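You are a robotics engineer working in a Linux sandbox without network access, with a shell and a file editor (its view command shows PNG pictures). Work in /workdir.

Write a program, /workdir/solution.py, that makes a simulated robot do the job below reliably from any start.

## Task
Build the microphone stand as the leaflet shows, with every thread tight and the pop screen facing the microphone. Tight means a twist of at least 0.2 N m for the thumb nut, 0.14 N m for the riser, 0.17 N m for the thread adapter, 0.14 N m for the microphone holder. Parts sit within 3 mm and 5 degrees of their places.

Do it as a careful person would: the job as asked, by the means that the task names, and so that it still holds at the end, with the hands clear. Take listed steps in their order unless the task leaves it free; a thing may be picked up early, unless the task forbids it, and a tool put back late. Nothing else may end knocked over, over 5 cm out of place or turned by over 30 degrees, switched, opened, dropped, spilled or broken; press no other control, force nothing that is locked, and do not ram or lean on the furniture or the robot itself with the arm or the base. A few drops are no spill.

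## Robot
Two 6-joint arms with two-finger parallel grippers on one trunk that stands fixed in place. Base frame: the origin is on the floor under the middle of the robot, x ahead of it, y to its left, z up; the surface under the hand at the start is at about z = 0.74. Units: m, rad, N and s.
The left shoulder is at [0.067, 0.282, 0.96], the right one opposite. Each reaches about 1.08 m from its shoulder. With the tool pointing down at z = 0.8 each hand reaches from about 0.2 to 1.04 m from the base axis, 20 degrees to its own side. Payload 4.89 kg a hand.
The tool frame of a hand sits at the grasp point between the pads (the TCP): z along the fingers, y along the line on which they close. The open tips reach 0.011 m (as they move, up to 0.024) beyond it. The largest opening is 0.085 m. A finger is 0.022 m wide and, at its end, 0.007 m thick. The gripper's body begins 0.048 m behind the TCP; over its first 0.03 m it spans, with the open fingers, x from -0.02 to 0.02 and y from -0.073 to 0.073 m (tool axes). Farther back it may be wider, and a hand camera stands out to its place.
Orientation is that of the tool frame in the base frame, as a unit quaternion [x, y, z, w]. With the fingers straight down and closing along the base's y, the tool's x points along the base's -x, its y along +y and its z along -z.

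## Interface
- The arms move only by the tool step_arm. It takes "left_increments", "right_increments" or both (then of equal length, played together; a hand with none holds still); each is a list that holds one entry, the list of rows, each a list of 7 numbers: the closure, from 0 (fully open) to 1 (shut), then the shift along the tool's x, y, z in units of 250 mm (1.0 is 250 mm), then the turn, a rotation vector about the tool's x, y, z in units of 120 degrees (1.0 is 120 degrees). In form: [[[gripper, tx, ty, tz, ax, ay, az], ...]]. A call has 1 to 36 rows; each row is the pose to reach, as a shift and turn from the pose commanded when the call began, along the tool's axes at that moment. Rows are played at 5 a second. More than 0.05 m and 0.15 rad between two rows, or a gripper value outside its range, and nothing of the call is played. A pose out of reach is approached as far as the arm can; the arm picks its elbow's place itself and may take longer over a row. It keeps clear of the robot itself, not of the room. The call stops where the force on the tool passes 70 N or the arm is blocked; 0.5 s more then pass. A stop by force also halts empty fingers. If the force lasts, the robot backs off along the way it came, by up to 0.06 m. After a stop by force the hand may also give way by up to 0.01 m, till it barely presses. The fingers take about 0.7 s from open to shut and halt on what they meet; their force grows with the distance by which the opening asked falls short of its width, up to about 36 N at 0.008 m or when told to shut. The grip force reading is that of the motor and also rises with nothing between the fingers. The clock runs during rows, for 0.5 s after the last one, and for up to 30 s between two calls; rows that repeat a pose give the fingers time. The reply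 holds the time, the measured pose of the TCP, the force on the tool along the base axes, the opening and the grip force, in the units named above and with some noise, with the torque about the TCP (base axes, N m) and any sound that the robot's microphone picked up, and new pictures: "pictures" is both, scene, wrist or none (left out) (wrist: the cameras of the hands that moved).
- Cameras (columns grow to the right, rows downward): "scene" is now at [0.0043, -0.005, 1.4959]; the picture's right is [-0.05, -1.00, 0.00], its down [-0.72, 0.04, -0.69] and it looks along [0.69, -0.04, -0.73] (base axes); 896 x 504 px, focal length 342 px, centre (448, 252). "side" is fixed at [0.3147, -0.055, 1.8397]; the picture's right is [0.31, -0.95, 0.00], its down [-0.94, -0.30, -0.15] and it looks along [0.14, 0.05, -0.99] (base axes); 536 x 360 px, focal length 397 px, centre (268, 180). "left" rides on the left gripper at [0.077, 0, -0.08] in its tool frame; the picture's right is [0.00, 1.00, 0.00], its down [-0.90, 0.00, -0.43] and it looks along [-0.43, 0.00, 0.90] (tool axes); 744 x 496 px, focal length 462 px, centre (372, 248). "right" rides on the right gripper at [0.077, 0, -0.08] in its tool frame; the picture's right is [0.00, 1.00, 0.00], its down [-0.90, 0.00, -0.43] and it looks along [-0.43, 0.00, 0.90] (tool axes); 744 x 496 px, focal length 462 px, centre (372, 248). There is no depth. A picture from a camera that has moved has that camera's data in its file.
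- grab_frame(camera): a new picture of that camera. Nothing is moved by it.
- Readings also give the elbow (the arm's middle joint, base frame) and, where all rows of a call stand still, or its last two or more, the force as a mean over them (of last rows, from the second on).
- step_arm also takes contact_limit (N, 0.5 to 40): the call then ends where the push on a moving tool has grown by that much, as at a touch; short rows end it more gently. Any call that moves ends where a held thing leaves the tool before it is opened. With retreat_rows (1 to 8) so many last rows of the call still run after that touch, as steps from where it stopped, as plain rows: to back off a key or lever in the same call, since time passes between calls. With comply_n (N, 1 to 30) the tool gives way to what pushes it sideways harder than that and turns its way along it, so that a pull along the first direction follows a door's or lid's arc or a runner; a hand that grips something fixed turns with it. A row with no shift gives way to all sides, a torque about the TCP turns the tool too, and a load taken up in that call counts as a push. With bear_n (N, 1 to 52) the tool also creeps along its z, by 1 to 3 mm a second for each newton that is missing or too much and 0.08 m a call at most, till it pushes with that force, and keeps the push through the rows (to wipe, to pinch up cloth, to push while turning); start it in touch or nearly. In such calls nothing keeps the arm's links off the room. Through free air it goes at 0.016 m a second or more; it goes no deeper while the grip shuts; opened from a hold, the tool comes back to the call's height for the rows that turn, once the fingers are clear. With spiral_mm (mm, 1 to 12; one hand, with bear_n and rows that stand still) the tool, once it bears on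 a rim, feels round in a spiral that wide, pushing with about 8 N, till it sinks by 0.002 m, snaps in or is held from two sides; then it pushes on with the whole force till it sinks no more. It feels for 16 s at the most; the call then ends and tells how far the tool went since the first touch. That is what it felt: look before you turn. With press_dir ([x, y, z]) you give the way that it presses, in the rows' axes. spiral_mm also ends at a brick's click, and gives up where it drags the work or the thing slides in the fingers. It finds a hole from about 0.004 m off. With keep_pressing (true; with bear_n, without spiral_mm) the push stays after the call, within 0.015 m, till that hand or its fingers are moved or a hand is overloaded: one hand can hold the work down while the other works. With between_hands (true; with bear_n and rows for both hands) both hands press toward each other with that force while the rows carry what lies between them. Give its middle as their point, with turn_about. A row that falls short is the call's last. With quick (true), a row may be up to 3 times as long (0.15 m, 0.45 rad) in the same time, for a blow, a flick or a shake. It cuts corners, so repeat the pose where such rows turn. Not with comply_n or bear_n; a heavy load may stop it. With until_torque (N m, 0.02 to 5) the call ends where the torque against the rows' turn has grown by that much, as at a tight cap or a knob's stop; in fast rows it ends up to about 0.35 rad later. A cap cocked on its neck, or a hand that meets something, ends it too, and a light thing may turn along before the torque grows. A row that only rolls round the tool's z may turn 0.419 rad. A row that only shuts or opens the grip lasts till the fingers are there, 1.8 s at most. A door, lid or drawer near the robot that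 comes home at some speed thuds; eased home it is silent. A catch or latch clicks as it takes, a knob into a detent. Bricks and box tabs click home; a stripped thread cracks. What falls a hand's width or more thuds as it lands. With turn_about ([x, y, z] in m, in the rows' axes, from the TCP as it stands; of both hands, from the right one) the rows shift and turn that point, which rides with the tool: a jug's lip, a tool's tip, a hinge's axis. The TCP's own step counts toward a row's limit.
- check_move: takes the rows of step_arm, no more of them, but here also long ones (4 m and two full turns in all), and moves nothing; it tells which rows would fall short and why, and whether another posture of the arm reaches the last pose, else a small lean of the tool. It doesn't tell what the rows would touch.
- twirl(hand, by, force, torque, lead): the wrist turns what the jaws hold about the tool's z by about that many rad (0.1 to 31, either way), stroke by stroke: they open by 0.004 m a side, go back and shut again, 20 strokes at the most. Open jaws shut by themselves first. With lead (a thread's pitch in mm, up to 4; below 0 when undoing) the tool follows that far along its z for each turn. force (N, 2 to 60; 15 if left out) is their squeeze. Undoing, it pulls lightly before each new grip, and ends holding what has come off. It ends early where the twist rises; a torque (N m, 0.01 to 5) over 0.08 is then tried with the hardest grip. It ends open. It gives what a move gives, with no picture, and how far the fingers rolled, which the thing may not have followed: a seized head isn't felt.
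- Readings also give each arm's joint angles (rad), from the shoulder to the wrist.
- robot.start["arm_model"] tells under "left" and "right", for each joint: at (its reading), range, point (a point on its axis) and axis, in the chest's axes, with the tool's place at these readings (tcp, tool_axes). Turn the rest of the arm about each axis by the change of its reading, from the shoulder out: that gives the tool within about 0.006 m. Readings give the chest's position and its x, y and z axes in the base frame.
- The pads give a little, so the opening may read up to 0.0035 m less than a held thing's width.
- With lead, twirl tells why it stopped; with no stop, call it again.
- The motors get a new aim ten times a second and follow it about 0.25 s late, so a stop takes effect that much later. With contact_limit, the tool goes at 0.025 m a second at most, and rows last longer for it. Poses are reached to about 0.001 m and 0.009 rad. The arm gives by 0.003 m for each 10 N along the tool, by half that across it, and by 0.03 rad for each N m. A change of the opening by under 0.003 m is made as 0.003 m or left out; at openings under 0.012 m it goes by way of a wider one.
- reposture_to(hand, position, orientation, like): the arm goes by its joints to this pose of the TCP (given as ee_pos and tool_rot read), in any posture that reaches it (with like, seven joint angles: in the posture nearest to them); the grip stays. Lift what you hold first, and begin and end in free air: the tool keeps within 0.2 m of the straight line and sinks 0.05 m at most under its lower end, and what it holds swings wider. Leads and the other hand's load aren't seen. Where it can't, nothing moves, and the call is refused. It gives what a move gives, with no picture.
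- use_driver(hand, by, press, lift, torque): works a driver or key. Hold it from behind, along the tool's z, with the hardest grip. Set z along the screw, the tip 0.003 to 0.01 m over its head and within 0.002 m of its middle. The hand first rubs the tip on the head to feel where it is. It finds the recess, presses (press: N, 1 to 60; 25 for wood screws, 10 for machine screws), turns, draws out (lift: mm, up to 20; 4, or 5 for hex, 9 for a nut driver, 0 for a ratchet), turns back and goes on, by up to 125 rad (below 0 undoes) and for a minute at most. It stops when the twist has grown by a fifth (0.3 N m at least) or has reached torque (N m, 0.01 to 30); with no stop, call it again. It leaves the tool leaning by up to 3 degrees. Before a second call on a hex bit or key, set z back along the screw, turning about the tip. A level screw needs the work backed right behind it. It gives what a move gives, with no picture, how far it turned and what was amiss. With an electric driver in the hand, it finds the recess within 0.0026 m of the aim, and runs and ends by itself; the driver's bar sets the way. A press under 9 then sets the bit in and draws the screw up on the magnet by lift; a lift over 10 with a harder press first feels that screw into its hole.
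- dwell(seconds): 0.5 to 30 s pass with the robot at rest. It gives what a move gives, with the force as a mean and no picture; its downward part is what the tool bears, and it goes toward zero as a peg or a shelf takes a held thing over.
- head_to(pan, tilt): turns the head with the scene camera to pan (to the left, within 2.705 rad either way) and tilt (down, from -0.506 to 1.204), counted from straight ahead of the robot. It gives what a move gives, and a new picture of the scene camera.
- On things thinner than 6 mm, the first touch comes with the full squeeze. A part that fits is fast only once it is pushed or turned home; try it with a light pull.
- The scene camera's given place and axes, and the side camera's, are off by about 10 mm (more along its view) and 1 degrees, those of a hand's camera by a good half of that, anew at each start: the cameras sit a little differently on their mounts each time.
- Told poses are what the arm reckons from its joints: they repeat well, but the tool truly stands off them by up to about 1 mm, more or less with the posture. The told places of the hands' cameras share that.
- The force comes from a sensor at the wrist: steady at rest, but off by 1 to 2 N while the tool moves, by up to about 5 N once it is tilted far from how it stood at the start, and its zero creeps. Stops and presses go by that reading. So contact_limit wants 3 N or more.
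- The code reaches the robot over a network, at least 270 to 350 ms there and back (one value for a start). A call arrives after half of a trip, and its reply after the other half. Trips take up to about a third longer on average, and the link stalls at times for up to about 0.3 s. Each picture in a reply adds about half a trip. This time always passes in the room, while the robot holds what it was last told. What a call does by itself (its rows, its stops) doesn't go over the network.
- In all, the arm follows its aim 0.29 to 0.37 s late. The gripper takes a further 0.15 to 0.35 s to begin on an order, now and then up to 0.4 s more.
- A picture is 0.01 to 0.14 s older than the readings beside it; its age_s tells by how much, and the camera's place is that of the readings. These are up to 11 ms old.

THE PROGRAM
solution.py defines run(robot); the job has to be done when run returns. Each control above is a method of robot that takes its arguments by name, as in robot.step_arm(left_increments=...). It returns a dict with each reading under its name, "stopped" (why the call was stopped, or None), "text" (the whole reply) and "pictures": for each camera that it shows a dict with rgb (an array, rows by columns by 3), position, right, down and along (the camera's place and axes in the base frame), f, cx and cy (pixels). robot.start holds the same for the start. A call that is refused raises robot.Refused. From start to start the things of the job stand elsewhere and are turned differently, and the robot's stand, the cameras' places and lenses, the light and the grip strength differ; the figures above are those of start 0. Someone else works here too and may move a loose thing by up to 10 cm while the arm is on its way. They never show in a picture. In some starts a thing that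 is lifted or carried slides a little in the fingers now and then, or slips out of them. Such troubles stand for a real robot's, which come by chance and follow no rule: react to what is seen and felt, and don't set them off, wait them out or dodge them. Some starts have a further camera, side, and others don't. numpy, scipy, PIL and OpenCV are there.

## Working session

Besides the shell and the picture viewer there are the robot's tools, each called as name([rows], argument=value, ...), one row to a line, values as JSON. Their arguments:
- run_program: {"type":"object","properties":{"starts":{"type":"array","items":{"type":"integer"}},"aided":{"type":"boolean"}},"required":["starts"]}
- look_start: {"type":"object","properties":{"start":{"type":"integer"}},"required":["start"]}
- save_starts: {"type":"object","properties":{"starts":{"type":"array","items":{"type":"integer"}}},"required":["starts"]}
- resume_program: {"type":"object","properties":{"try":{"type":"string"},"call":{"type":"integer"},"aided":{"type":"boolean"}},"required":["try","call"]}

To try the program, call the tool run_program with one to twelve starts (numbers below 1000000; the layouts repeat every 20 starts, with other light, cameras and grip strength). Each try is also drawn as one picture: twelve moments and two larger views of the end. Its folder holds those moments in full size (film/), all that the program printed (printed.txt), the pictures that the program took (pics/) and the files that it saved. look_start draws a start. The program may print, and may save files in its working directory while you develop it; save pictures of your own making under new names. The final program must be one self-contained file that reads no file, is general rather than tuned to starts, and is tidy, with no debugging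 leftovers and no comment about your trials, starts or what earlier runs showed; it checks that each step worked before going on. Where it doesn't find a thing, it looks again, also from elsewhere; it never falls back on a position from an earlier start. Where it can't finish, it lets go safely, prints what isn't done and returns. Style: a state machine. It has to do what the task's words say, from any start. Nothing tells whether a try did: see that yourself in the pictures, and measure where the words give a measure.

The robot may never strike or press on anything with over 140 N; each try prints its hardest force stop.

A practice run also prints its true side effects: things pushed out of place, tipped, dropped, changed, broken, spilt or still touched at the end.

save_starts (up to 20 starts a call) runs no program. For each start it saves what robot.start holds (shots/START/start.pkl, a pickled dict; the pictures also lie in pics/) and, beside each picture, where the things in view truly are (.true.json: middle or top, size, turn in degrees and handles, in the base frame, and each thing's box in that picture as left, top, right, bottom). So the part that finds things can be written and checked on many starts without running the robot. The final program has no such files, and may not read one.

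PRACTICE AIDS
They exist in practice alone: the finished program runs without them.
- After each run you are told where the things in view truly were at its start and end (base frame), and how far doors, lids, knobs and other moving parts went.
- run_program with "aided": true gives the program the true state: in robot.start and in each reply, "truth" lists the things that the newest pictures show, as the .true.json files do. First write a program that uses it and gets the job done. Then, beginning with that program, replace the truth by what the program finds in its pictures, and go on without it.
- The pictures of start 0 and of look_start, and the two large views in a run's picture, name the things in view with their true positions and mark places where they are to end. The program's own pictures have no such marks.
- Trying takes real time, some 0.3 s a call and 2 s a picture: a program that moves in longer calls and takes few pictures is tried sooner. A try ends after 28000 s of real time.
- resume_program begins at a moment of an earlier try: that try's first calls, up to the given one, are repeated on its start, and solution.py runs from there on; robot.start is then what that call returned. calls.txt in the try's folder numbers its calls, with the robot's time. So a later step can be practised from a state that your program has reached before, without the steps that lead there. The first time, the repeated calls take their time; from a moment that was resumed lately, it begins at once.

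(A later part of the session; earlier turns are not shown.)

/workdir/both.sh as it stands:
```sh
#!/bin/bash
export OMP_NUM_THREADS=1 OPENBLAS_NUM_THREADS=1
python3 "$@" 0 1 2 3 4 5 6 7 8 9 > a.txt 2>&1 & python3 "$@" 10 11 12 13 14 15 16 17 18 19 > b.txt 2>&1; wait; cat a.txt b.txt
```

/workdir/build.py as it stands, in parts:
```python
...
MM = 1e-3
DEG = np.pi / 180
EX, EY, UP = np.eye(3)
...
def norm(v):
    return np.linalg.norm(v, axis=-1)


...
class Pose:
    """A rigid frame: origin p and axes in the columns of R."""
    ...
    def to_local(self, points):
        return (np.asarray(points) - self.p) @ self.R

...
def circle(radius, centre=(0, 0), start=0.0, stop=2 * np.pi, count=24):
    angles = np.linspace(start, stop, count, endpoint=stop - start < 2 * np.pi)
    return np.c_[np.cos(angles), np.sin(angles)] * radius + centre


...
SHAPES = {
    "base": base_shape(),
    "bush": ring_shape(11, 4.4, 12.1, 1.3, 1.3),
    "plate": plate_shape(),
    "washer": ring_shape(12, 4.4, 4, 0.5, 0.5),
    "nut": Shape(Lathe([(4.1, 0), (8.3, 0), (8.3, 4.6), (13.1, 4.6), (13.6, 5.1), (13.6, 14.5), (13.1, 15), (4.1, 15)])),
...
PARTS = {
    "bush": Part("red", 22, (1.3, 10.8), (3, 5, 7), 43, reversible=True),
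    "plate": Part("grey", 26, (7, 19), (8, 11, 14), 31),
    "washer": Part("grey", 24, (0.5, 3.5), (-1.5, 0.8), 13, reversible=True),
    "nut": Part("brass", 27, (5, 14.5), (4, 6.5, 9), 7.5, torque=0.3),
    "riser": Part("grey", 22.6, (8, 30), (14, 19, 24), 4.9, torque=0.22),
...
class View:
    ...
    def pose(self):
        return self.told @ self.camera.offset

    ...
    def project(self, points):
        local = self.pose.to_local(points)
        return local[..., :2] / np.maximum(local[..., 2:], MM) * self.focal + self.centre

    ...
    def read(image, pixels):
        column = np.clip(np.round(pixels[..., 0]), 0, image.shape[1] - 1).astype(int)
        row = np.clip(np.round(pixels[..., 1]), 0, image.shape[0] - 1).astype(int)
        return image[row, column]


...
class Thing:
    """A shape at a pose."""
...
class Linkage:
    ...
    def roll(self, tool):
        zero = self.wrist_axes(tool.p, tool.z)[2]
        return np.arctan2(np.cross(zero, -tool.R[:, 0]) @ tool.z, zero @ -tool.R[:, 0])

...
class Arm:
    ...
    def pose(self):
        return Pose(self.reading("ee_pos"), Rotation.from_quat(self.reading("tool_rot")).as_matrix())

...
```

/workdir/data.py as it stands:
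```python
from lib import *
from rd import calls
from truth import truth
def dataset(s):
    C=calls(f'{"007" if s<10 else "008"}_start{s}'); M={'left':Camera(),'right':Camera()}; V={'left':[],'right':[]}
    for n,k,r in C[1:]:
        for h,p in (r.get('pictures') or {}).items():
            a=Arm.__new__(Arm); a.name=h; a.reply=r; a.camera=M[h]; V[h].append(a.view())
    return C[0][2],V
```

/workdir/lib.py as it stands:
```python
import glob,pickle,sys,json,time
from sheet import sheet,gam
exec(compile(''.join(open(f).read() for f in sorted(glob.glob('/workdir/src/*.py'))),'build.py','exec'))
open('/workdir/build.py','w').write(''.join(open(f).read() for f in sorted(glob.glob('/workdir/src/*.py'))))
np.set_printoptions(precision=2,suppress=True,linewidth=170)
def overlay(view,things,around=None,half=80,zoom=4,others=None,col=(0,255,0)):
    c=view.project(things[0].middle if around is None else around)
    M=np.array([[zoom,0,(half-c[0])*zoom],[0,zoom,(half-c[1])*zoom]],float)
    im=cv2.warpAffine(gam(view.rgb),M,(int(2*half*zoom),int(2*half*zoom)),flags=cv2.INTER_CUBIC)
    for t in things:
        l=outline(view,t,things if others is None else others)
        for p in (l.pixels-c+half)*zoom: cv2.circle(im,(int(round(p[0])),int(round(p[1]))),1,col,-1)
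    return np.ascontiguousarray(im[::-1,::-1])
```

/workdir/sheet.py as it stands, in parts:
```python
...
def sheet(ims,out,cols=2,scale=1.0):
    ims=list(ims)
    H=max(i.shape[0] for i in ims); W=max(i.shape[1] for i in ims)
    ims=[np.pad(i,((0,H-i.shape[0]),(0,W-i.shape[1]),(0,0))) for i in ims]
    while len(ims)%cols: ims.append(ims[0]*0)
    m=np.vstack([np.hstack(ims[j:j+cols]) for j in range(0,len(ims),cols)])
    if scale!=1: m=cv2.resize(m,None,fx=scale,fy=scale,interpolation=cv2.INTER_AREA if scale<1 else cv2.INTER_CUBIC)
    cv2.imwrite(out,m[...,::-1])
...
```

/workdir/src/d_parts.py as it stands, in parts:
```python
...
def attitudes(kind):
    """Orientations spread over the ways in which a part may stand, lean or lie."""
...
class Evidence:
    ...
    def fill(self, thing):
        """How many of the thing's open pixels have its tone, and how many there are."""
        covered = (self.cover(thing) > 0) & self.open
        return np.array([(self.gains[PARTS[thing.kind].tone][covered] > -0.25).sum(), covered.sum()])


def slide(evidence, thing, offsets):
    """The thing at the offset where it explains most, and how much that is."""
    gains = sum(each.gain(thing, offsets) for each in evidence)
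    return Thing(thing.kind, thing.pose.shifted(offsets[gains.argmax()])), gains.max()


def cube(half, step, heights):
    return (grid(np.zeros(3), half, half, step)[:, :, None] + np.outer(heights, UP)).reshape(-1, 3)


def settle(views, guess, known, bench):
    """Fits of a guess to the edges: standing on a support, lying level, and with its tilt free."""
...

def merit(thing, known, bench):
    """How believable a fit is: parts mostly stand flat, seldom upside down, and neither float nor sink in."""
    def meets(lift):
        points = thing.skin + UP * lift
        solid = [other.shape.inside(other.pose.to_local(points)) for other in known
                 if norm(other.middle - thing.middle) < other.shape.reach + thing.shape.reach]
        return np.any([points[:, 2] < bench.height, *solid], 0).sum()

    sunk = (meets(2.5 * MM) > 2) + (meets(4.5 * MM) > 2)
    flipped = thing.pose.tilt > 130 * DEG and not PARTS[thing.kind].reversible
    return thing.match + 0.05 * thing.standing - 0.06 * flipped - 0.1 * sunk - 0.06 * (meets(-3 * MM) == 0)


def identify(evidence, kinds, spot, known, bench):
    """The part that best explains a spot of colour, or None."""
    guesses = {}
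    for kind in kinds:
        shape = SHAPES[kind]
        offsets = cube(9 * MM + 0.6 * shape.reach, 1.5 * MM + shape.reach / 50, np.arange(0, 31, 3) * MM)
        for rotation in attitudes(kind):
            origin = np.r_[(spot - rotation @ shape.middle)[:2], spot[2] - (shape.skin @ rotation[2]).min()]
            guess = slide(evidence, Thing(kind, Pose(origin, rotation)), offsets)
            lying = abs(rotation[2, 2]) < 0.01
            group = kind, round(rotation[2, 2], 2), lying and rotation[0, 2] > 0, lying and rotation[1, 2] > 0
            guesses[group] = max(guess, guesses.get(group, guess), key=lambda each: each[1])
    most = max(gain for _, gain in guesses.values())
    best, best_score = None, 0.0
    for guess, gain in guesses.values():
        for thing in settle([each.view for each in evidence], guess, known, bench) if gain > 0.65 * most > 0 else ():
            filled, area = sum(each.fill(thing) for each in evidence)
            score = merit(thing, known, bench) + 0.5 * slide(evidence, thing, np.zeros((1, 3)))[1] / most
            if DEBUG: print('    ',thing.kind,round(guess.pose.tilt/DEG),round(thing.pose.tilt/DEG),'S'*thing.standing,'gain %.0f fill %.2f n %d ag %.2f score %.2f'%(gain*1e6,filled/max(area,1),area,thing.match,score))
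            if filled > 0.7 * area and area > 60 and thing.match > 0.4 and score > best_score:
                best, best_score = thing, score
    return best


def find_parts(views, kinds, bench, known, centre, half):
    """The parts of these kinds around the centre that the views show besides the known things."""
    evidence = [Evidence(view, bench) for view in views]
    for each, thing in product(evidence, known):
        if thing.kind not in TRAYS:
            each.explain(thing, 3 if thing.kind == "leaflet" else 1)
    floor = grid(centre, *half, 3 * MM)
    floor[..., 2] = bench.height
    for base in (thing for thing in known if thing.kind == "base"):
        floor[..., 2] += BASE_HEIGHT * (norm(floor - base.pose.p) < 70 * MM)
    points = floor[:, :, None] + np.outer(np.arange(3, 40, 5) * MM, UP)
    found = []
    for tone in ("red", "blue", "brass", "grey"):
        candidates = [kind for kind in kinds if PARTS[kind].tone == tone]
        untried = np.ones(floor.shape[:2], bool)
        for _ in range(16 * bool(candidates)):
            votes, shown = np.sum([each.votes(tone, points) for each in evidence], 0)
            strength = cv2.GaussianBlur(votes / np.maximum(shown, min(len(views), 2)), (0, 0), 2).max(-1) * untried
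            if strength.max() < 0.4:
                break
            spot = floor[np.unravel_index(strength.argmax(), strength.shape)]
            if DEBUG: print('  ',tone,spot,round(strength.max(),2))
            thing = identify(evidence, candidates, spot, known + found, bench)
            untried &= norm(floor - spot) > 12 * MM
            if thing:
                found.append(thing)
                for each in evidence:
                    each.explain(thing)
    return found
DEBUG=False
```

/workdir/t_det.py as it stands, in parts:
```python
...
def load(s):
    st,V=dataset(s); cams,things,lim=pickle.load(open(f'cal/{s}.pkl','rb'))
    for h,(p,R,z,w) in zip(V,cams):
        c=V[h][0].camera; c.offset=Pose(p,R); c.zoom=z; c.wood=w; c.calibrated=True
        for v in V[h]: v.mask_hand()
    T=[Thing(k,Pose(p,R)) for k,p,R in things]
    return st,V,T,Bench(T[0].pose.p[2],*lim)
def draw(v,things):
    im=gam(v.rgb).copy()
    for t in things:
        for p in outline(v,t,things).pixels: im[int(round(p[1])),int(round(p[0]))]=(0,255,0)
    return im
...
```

View /workdir/v/a.png

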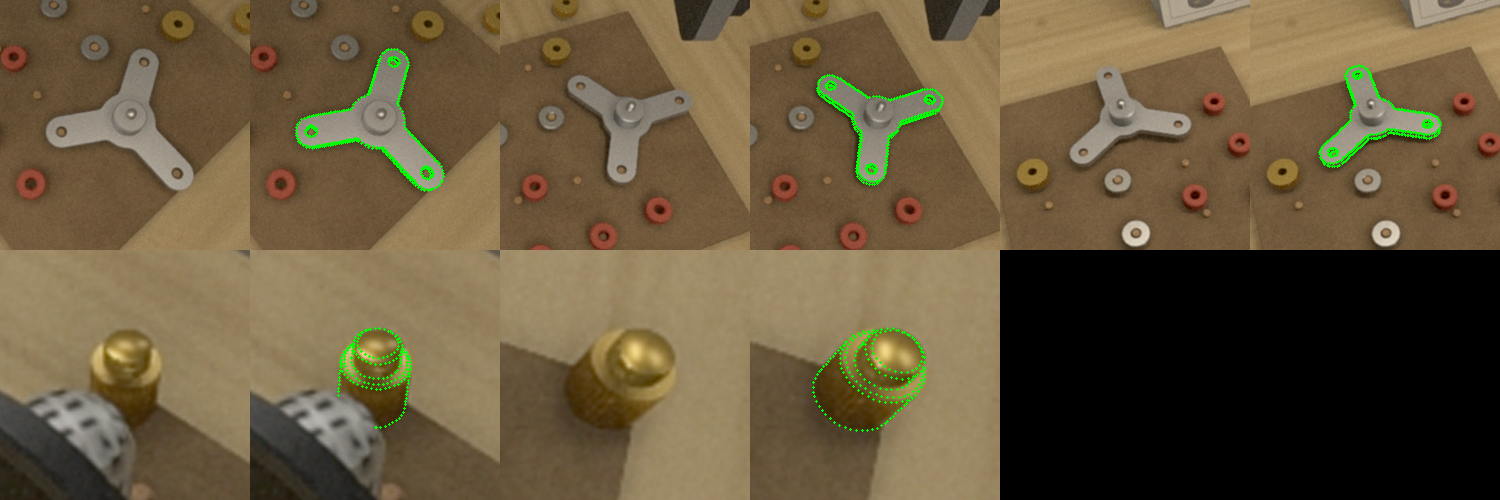

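```bash
cd /workdir && python3 - <<'E'
s=open('src/d_parts.py').read()
a=s.index('def merit('); b=s.index('def find_parts(')
s=s[:a]+'''def merit(thing, known, bench):
    """How believable a fit is: parts mostly stand flat, seldom upside down, and neither float nor sink in."""
    def meets(lift, solids):
        points = thing.skin + UP * lift
        inside = [solid.inside((other.pose @ solid.frame).to_local(points))
                  for other in known for solid in other.shape.solids[:solids]
                  if norm(other.middle - thing.middle) < other.shape.reach + thing.shape.reach]
        return np.any([points[:, 2] < bench.height, *inside], 0).sum()

    sunk = sum(meets(depth * MM, 1) > 2 for depth in (2.5, 4.5, 7))
    floating = meets(-3 * MM, None) == 0
    flipped = thing.pose.tilt > 130 * DEG and not PARTS[thing.kind].reversible
    return thing.match + 0.05 * thing.standing - 0.07 * flipped - 0.1 * sunk - 0.06 * floating


def guess_at(evidence, kinds, spot):
    """For each kind and way of lying, the pose that explains most around a spot, and how much that is."""
    guesses = {}
    for kind in kinds:
        shape = SHAPES[kind]
        offsets = cube(9 * MM + 0.6 * shape.reach, 1.5 * MM + shape.reach / 50, np.arange(0, 31, 3) * MM)
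        for rotation in attitudes(kind):
            origin = np.r_[(spot - rotation @ shape.middle)[:2], spot[2] - (shape.skin @ rotation[2]).min()]
            guess = slide(evidence, Thing(kind, Pose(origin, rotation)), offsets)
            x, y, z = rotation[:, 2]
            group = kind, round(z, 2), abs(z) < 0.01 and (x > 0, y > 0)
            guesses[group] = max(guess, guesses.get(group, guess), key=lambda each: each[1])
    return list(guesses.values())


def identify(evidence, kinds, spot, known, bench):
    """The part that best explains a spot of colour, or None."""
    guesses = guess_at(evidence, kinds, spot)
    most = max(gain for _, gain in guesses)
    fits = []
    for guess, gain in sorted(guesses, key=lambda each: each[0].pose.tilt):
        if gain > 0.65 * most > 0:
            for thing in settle([each.view for each in evidence], guess, known, bench):
                filled, area = sum(each.fill(thing) for each in evidence)
                if filled > 0.7 * area and area > 60 and thing.match > 0.4:
                    fits.append((thing, merit(thing, known, bench), slide(evidence, thing, np.zeros((1, 3)))[1]))
                    if DEBUG: print('    ',thing.kind,round(guess.pose.tilt/DEG),round(thing.pose.tilt/DEG),'S'*thing.standing,'gain %.0f fill %.2f n %d ag %.2f merit %.2f'%(fits[-1][2]*1e6,filled/max(area,1),area,thing.match,fits[-1][1]))
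        if any(thing.standing and score > 0.83 and gain > 0.8 * most for thing, score, gain in fits):
            break
    most = max([most] + [gain for _, _, gain in fits])
    return max(fits, key=lambda fit: fit[1] + 0.4 * fit[2] / most)[0] if fits else None


'''+s[b:]
open('src/d_parts.py','w').write(s)
E
time timeout 550 ./both.sh t_det.py | tee det.txt | cut -c1-330
```

```text
0 20s pop 0.77 0.1 MISSING {} EXTRA {} bus:S0/9/84 bus:S0/9/84 bus:S0/9/85 bus:S0/9/84 bus:S0/9/83 bus:89/-2/87 nut:S0/9/90 nut:S0/-0/89 nut:44/-2/82 pla:S0/9/85 was:S0/16/81 was:S0/16/80 was:S0/16/77 win:S0/9/91 col:S0/16/80 ada:S0/9/85 hol:S0/9/81 ris:S0/9/79 mic:S0/9/81
1 25s pop 0.70 0.1 MISSING {} EXTRA {} bus:S0/9/85 bus:S0/9/85 bus:S0/-0/86 bus:S0/9/86 bus:S0/9/85 bus:S0/9/84 nut:S0/9/78 nut:11/-1/90 nut:S0/9/85 pla:9/0/78 was:S0/16/85 was:S0/16/85 was:S0/16/83 win:S0/9/79 col:S0/16/75 ada:90/-2/82 hol:S0/-0/71 ris:91/8/75 mic:S0/9/58
2 23s pop 0.80 0.1 MISSING {} EXTRA {} bus:S0/9/85 bus:S0/9/84 bus:38/-1/86 bus:S0/9/84 bus:S0/9/84 bus:S0/9/84 nut:S0/-0/90 nut:S0/-0/88 nut:89/-2/80 pla:5/9/76 was:S0/16/84 was:S0/16/83 was:S0/16/84 win:S0/9/80 col:S0/16/82 ada:S0/9/86 hol:S0/9/83 ris:90/9/80 mic:S0/9/77
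3 21s pop 0.78 0.1 MISSING {} EXTRA {} bus:S0/9/87 bus:S0/9/86 bus:S0/9/85 bus:S0/9/85 bus:S0/9/84 bus:S0/-0/90 nut:S0/9/85 nut:S0/9/84 nut:50/-2/87 pla:S0/9/84 was:S0/16/77 was:S0/16/75 was:S0/16/78 win:S0/9/90 col:S0/16/80 ada:S0/9/86 hol:S0/9/75 ris:90/8/81 mic:S0/9/82
4 41s pop 0.54 1.4 MISSING {} EXTRA {} bus:S0/9/75 bus:S0/9/75 bus:S0/0/77 bus:S0/9/75 bus:S0/9/76 bus:S0/9/78 nut:S0/9/76 nut:S0/0/73 nut:S0/9/74 pla:S0/9/70 was:S0/16/82 was:S0/16/80 was:S0/16/78 win:S0/9/87 col:S0/16/79 ada:S0/9/72 hol:S0/9/72 ris:S0/9/75 mic:S0/9/76
5 22s pop 0.82 0.0 MISSING {} EXTRA {} bus:S0/9/81 bus:33/-1/87 bus:S0/9/81 bus:S0/9/83 bus:S0/9/82 bus:S0/9/81 nut:S0/9/87 nut:S0/-0/85 nut:S0/-0/87 pla:8/5/81 was:S0/16/81 was:S0/16/78 was:S0/16/76 win:25/-1/91 col:S0/16/80 ada:S0/9/88 hol:S0/9/86 ris:90/-0/90 mic:S0/9/82
6 22s pop 0.73 0.1 MISSING {} EXTRA {} bus:S0/9/84 bus:S0/9/83 bus:S0/9/80 bus:S0/9/82 bus:S0/9/84 bus:S0/9/82 nut:S0/9/80 nut:S0/-0/80 nut:S0/9/81 pla:S0/16/80 was:S0/16/82 was:S0/16/79 was:S0/16/80 win:S0/9/87 col:S0/16/79 ada:S0/9/78 hol:S0/9/72 ris:90/8/73 mic:S0/9/74
7 27s pop 0.70 0.1 MISSING {} EXTRA {} bus:S0/9/86 bus:S0/9/86 bus:S0/9/86 bus:S0/9/86 bus:S0/9/86 bus:S0/9/86 nut:13/-1/94 nut:S0/-0/89 nut:S0/9/86 pla:S0/9/79 was:4/14/82 was:S0/16/76 was:S0/16/76 win:S0/9/75 col:S0/16/74 ada:S0/9/79 hol:S0/9/78 ris:90/8/69 mic:S0/9/57
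8 24s pop 0.83 0.2 MISSING {} EXTRA {} bus:S0/-0/89 bus:S0/9/86 bus:S0/9/86 bus:S0/9/86 bus:S0/9/85 bus:S0/9/85 nut:13/-0/93 nut:S0/9/86 nut:S0/9/84 pla:9/-0/82 was:S0/16/77 was:S0/16/77 was:S0/16/77 win:S0/9/88 col:S0/16/80 ada:S0/9/85 hol:S0/9/83 ris:90/9/82 mic:S0/9/71
9 78s pop 0.69 0.2 MISSING {} EXTRA {} bus:S0/9/85 bus:S0/-0/85 bus:S0/9/84 bus:S0/9/83 bus:S0/9/82 bus:S0/9/85 nut:S0/9/85 nut:S0/0/89 nut:45/-1/82 pla:S0/16/82 was:S0/16/81 was:S0/16/83 was:S0/16/76 win:S0/9/87 col:S0/16/79 ada:S0/9/70 hol:S0/0/69 ris:S0/9/73 mic:S0/9/60
10 22s pop 0.77 0.1 MISSING {} EXTRA {} bus:S0/9/83 bus:S0/9/82 bus:S0/9/81 bus:S0/9/83 bus:S0/9/83 bus:S0/9/83 nut:S0/9/84 nut:S0/-0/80 nut:11/-1/78 pla:S0/16/75 was:S0/16/84 was:S0/16/85 was:S0/16/83 win:S0/9/92 col:S0/16/81 ada:S0/9/84 hol:S0/9/81 ris:90/8/80 mic:S0/9/76
11 21s pop 0.70 0.1 MISSING {} EXTRA {} bus:S0/9/84 bus:S0/9/87 bus:S0/0/88 bus:S0/9/86 bus:S0/9/84 bus:S0/9/86 nut:S0/0/87 nut:S0/9/91 nut:47/-1/86 pla:10/-0/80 was:S0/16/81 was:S0/16/82 was:S0/16/81 win:24/-1/82 col:4/17/85 ada:S0/9/84 hol:S0/9/78 ris:85/-2/78 mic:S0/9/58
12 25s pop 0.74 0.1 MISSING {} EXTRA {} bus:S0/9/81 bus:S0/9/82 bus:S0/0/84 bus:S0/0/84 bus:S0/9/81 bus:S0/9/81 nut:S0/9/79 nut:S0/0/79 nut:S0/0/77 pla:S0/9/72 was:S0/16/85 was:S0/16/84 was:S0/16/85 win:S0/9/87 col:S0/16/78 ada:S0/9/73 hol:S0/9/79 ris:90/8/73 mic:S0/9/69
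13 21s pop 0.76 0.1 MISSING {} EXTRA {} bus:S0/9/86 bus:S0/-0/89 bus:S0/-0/88 bus:S0/9/85 bus:S0/9/85 bus:S0/9/86 nut:S0/9/88 nut:11/-0/86 nut:S0/9/83 pla:S0/16/78 was:S0/16/81 was:S0/16/79 was:S0/16/80 win:S0/9/89 col:S0/16/82 ada:S0/9/84 hol:S0/9/82 ris:90/8/74 mic:S0/9/57
14 26s pop 0.68 0.1 MISSING {} EXTRA {} bus:S0/9/77 bus:S0/9/79 bus:S0/9/83 bus:S0/9/84 bus:S0/9/85 bus:S0/-0/73 nut:S0/9/78 nut:S0/9/75 nut:49/-3/76 pla:7/8/70 was:S0/16/85 was:S0/16/87 was:S0/16/87 win:S0/9/86 col:3/17/85 ada:S0/9/81 hol:S0/9/70 ris:89/8/66 mic:S0/9/50
15 23s pop 0.65 0.1 MISSING {} EXTRA {} bus:S0/9/82 bus:S0/0/87 bus:S0/9/83 bus:S0/9/82 bus:S0/0/86 bus:S0/9/83 nut:S0/9/79 nut:S0/9/83 nut:S0/9/83 pla:S0/9/81 was:8/16/81 was:S0/16/77 was:S0/16/78 win:20/-2/83 col:S0/16/80 ada:S0/9/80 hol:S0/9/66 ris:90/8/66 mic:S0/9/61
16 21s pop 0.81 0.1 MISSING {} EXTRA {} bus:S0/9/86 bus:S0/9/85 bus:S0/9/84 bus:S0/9/85 bus:S0/9/84 bus:S0/9/84 nut:S0/0/91 nut:S0/9/85 nut:S0/0/86 pla:S0/16/85 was:S0/16/76 was:S0/16/74 was:S0/16/76 win:29/-2/93 col:S0/16/78 ada:S0/9/85 hol:S0/9/79 ris:91/-1/87 mic:S0/9/68
17 20s pop 0.82 0.2 MISSING {} EXTRA {} bus:S0/9/82 bus:S0/-0/86 bus:S0/9/82 bus:S0/9/82 bus:S0/9/79 bus:S0/9/85 nut:S0/9/84 nut:S0/-0/86 nut:S0/9/81 pla:S0/9/83 was:S0/16/82 was:S0/16/78 was:S0/16/78 win:S0/9/90 col:S0/16/79 ada:S0/9/71 hol:S0/9/81 mic:S0/9/71 ris:S0/9/80
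18 22s pop 0.65 0.2 MISSING {} EXTRA {} bus:S0/9/87 bus:S0/9/84 bus:S0/9/85 bus:S0/9/85 bus:S0/9/85 bus:S0/9/85 nut:S0/9/85 nut:S0/9/86 nut:S0/9/87 pla:S0/16/78 was:S0/16/80 was:S0/16/83 was:S0/16/85 win:S0/9/82 col:S0/16/77 ada:S0/9/67 hol:S0/-0/62 ris:90/8/65 mic:S0/9/49
19 23s pop 0.73 0.1 MISSING {} EXTRA {} bus:S0/9/87 bus:S0/-0/89 bus:S0/9/86 bus:S0/9/84 bus:S0/9/83 bus:S0/9/85 nut:S0/9/86 nut:S0/9/87 nut:S0/9/85 pla:S0/16/86 was:S0/16/77 was:S0/16/77 was:S0/16/77 win:S0/9/88 col:4/17/84 ada:S0/9/74 hol:S0/9/64 ris:91/9/71 mic:S0/9/77
real	5m3.558s
user	8m47.053s
sys	0m0.489s
```

```bash
cd /workdir && grep -h "hover fit\|in hand\|grip\|lifted" runs/006_start0/log.txt runs/010_start0/log.txt | cut -c1-260; grep -c "no base" c.txt; timeout 200 python3 t_det.py d 9 | grep -v "^     " | cut -c1-60 | tail -32 | tr '\n' ';'
```

```text
bush hover fit [-0.04  0.12 -0.  ] (np.float64(0.9386528204033556), np.float64(62.76412975337139)) bias [-0.5   0.39 -0.21]
  grip False 0.0192 19.4 [-0.16 -0.01  0.16]
  base moved [ 0.05 -0.05 -0.12] -9.61 (np.float64(0.9309443137852786), np.float64(238.41873386418422)) in hand [-0.15 -0.28 27.46] [-0.03 -0.17  0.04] tilt [-0.02  0.   -1.  ] (np.float64(0.5511575955834442), np.float64(37.53162203557317)) gap 0.0192
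bush hover fit [-0.07 -0.24 -0.  ] (np.float64(0.9467312190324252), np.float64(63.64846628918356)) bias [-0.31  0.36 -0.21]
  grip False 0.0192 20.5 [ 0.18 -0.12  0.36]
  base moved [-0.12  0.04 -0.05] -9.61 (np.float64(0.8818382681422479), np.float64(217.51359341506657)) in hand [ 0.46  0.46 27.66] [0.28 0.29 0.05] tilt [-0.03 -0.   -1.  ] (np.float64(0.5256328066603595), np.float64(36.597313805699905)) gap 0.0192
bush hover fit [0.41 0.11 0.  ] (np.float64(0.9470084666173544), np.float64(63.68465235113561)) bias [-0.5   0.35 -0.31]
  grip False 0.0188 19.1 [-0.21 -0.76  0.25]
  base moved [ 0.18 -0.06  0.04] -9.59 (np.float64(0.9092951114275187), np.float64(191.15636245768474)) in hand [-0.29  0.52 27.55] [-0.03 -0.29  0.04] tilt [ 0. -0. -1.] (np.float64(0.5825296693706451), np.float64(38.539406385262055)) gap 0.0188
plate hover fit [-0.05  0.2   0.01] (np.float64(0.6904093581324652), np.float64(298.26192691857835)) bias [-0.24  0.56 -0.35]
  grip False 0.026 31.8 [ 0.5  -0.96  1.2 ]
  base moved [-0.23  0.04  0.16] -9.58 (np.float64(0.9426605228926727), np.float64(233.9569985158197)) in hand [ 0.33 -0.08 33.11] [-0.11 -1.1  -0.12] tilt [-0.    0.01 -1.  ] (np.float64(0.8542589463430534), np.float64(236.42219780348594)) gap 0.026
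bush hover fit [-0.01  0.64 -0.  ] (np.float64(0.9613609857069183), np.float64(63.62872367866154)) bias [-0.43  0.1  -0.5 ]
  grip False 0.0188 17.1 [0.14 0.05 1.25]
  base moved [ 0.1  -0.12 -0.2 ] -9.63 (np.float64(0.8591255006708265), np.float64(237.50147942850126)) in hand [ 0.11  0.27 28.56] [-0.01  0.11  0.05] tilt [-0.01 -0.   -1.  ] (np.float64(0.60982419218076), np.float64(38.40273556080845)) gap 0.0188
bush hover fit [-0.02  0.34 -0.  ] (np.float64(0.9496569979809234), np.float64(63.65956439918455)) bias [-0.28  0.07 -0.46]
  grip False 0.0184 16.4 [0.3  0.28 1.11]
  base moved [-0.22 -0.14  0.21] -9.68 (np.float64(0.744723317068783), np.float64(227.87154175444084)) in hand [-0.06 -0.2  28.4 ] [-0.35 -0.48  0.04] tilt [-0.02 -0.   -1.  ] (np.float64(0.6116091039755223), np.float64(37.46671668279264)) gap 0.0184
washer hover fit [-0.17  0.1  -0.01] (np.float64(0.4970139232246634), np.float64(65.80220379090895)) bias [-0.62  0.31 -0.61]
  grip False 0.024 28.1 [-0.    0.89  0.67]
  base moved [ 0.18 -0.01 -0.09] -9.62 (np.float64(0.7936688420672472), np.float64(238.4522209913916)) in hand [-0.48 -0.16 23.36] [-0.57  0.78  0.04] tilt [-0.02  0.   -1.  ] (np.float64(0.8236347454815707), np.float64(50.93393930104067)) gap 0.024
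washer hover fit [-0.31  0.02 -0.01] (np.float64(0.5153291543860956), np.float64(65.81968024351661)) bias [-0.35  0.06 -0.25]
  grip False 0.024 28.4 [0.26 0.52 1.3 ]
  base moved [-0.03  0.14  0.2 ] -9.71 (np.float64(0.693025523751615), np.float64(204.79317476472062)) in hand [ 0.35 -0.12 23.98] [0.04 0.5  0.03] tilt [-0.03  0.   -1.  ] (np.float64(0.8336344437710347), np.float64(50.026506903911645)) gap 0.0236
nut hover fit [-0.08 -0.    0.  ] (np.float64(0.8810579426526443), np.float64(69.75408060314001)) bias [-0.28  0.24 -0.19]
  grip False 0.0268 32.3 [0.26 0.16 1.02]
  base moved [ 0.17  0.16 -0.31] -9.59 (np.float64(0.7693694585762513), np.float64(234.4967428405564)) in hand [ 0.07 -0.05 29.04] [-0.13  0.06  0.05] tilt [ 0.02 -0.   -1.  ] (np.float64(0.9208472836706035), np.float64(51.08208620761009)) gap 0.0268
nut hover fit [-0.19  0.4   0.  ] (0.8428054832588545, 69.79536607368408) bias [-0.3  -0.02 -0.42]
  grip False 0.027 31.4 [-2.21 -0.08  0.45]
  lifted 0.027 [-0.1, -0.6, -1.4]
  base moved [-0.56 -0.    0.05] -9.64 (0.7991239535740727, 196.45587178284887) in hand [-0.16 -0.34 28.41] [-0.08  1.87 -0.  ] tilt [ 0.01 -0.   -1.  ] (0.69633245651592, 49.16431903252909) gap 0.027
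riser hover fit [-0.01  0.52 -0.  ] (0.7576767195026209, 113.3836728352001) bias [ 0.86 -0.05 -0.55]
  grip False 0.022 24.9 [-0.26 -0.06  0.33]
  lifted 0.022 [-0.2, 0.0, -0.5]
  base moved [0.6  0.23 0.07] -9.61 (0.792282266288824, 271.36984273265017) in hand [-0.13 -0.2  38.61] [-0.07  0.06  0.05] tilt [-0.  0. -1.] (0.6059137042689291, 77.56071196274597) gap 0.022
collar hover fit [-0.12 -0.03 -0.01] (0.8127765145094784, 79.72265480920993) bias [ 0.66  0.26 -0.54]
  grip False 0.03 28.0 [-0.04  0.26 -0.5 ]
  lifted 0.03 [-0.2, 0.2, -0.7]
  base moved [-0.21 -0.34 -0.49] -9.54 (0.8349158945203788, 297.86040283584407) in hand [ 0.35 -0.07 21.79] [0.35 0.32 0.05] tilt [ 0.    0.01 -1.  ] (0.9719943042132457, 63.425449030740324) gap 0.03
adapter hover fit [-0.02  0.23  0.  ] (0.27926997600468834, 73.01379257099829) bias [ 0.6   0.21 -0.48]
  grip True 0.022 28.6 [-0.48  0.06  3.95]
  lifted 0.022 [0.3, 0.4, -1.1]
  base moved [0.26 0.2  0.26] -9.59 (0.7847885497404111, 296.62971421915387) in hand [ 1.22 -0.81 33.19] [ 1.02 -0.37  0.01] tilt [-0.01 -0.   -1.  ] (0.24402292422759328, 52.591170671822994) gap 0.022
holder hover fit [0.06 0.18 0.  ] (0.757846296162723, 136.0381394686451) bias [ 0.73  0.04 -0.57]
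  grip False 0.031 28.1 [ 0.91 -0.02  0.7 ]
  lifted 0.031 [-0.2, 0.4, 0.1]
  base moved [ 0.35  0.01 -0.06] -9.58 (0.8064347374926616, 324.4480860451677) in hand [-0.67 -0.1  39.17] [-0.53 -0.9  -0.1 ] tilt [ 0.02  0.   -1.  ] (0.654739512762219, 102.6827341609635) gap 0.031
microphone hover fit [ 0.37 -0.18  0.  ] (0.6132856235829427, 91.91917127443543) bias [ 0.4   0.24 -0.3 ]
  grip False 0.034 34.6 [ 0.63 -0.26  0.52]
  lifted 0.034 [0.0, 0.6, -1.4]
  base moved [-0.43  0.03 -0.01] -9.45 (0.7998498077943254, 316.6070901512146) in hand [ 0.91  0.54 89.94] [ 0.1  -0.09  0.05] tilt [-0.   -0.01 -1.  ] (0.7794504504868436, 76.84236738079595) gap 0.034
windscreen hover fit [-0.17  0.02  0.  ] (0.8719004210051983, 86.45476948880366) bias [ 0.56  0.02 -0.24]
  grip False 0.05 17.3 [1.   0.06 0.47]
  lifted 0.05 [-0.1, 0.3, -0.6]
  base moved [ 0.2  -0.01 -0.11] -9.45 (0.760306276507218, 340.3121306484376) in hand [ 0.85 -0.01 33.91] [-0.15 -0.08  0.28] tilt [-0.02 -0.   -1.  ] (0.7256847112248664, 68.02951879437111) gap 0.05
pop screen hover fit [-0.03 -0.2  -0.  ] (0.8549681208836635, 124.33568809080295) bias [ 0.66  0.14 -0.46]
  grip False 0.006 34.1 [-0.03  0.05  0.41]
  lifted 0.006 [0.5, 0.4, -0.8]
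  base moved [-0.25  0.19  0.04] -9.44 (0.7223455533919976, 325.68878087047705) in hand [  1.17  -1.96 234.87] [ 1.45 -0.26  0.01] tilt [-0.    0.01 -1.  ] (0.6649161288690442, 98.98134796151534) gap 0.006
0
   grey [0.6  0.38 0.74] 0.72;   grey [0.71 0.25 0.74] 0.72;   grey [0.82 0.25 0.74] 0.7;   grey [0.6  0.34 0.74] 0.7;   grey [0.6  0.33 0.74] 0.63;   grey [0.6  0.31 0.74] 0.63;   grey [0.6  0.28 0.74] 0.63;   grey [0.6  0.32 0.74] 0.63;   grey [0.6  0.27 0.74] 0.63;   grey [0.6  0.24 0.74] 0.63;   grey [0.6  0.26 0.74] 0.62;   grey [0.6  0.23 0.74] 0.61;   blue [ 0.91 -0.35  0.74] 1.0;   blue [ 0.72 -0.28  0.74] 0.75;   brass [ 0.7  -0.35  0.74] 0.89;   grey [ 0.7  -0.42  0.74] 0.98;   grey [ 0.72 -0.21  0.74] 0.89;   grey [ 0.79 -0.29  0.74] 0.7;   grey [ 0.6  -0.35  0.74] 0.6;   grey [ 0.6  -0.38  0.74] 0.6;   grey [ 0.6  -0.34  0.74] 0.6;   grey [ 0.6  -0.33  0.74] 0.6;   grey [ 0.6  -0.31  0.74] 0.6;   grey [ 0.6  -0.3   0.74] 0.6;   grey [ 0.6  -0.29  0.74] 0.6;   grey [ 0.6  -0.28  0.74] 0.6;   grey [ 0.6  -0.27  0.74] 0.6;   grey [ 0.6  -0.25  0.74] 0.6;   grey [ 0.6  -0.24  0.74] 0.6;   grey [ 0.6  -0.22  0.74] 0.6;   grey [ 0.6  -0.21  0.74] 0.6;9 82s pop 0.69 0.2 MISSING {} EXTRA {} bus:S0/9/85 bus:S0/-0;
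```

```bash
cd /workdir && python3 - <<'E'
from t_det import *
ims=[]
for s in (9,13):
    st,V,T,bench=load(s); print(bench)
    for v in (V['left'][0],V['right'][7]):
        im=draw(v,T)
        c=np.array([[bench.low[0],bench.low[1]],[bench.high[0],bench.low[1]],[bench.high[0],bench.high[1]],[bench.low[0],bench.high[1]]])
        for a,b in zip(c,np.roll(c,-1,0)):
            for p in v.project(np.c_[np.linspace(a,b,200),np.full(200,bench.height)]):
                if abs(p).max()<2000: cv2.circle(im,(int(p[0]),int(p[1])),1,(255,0,0),-1)
        ims.append(im)
sheet(ims,'v/a.png')
E
```

```text
Bench(height=np.float64(0.7398372452676423), low=array([ 0.54, -0.62]), high=array([1.07, 0.57]))
Bench(height=np.float64(0.7408524696068379), low=array([ 0.44, -0.57]), high=array([1.05, 0.62]))
```

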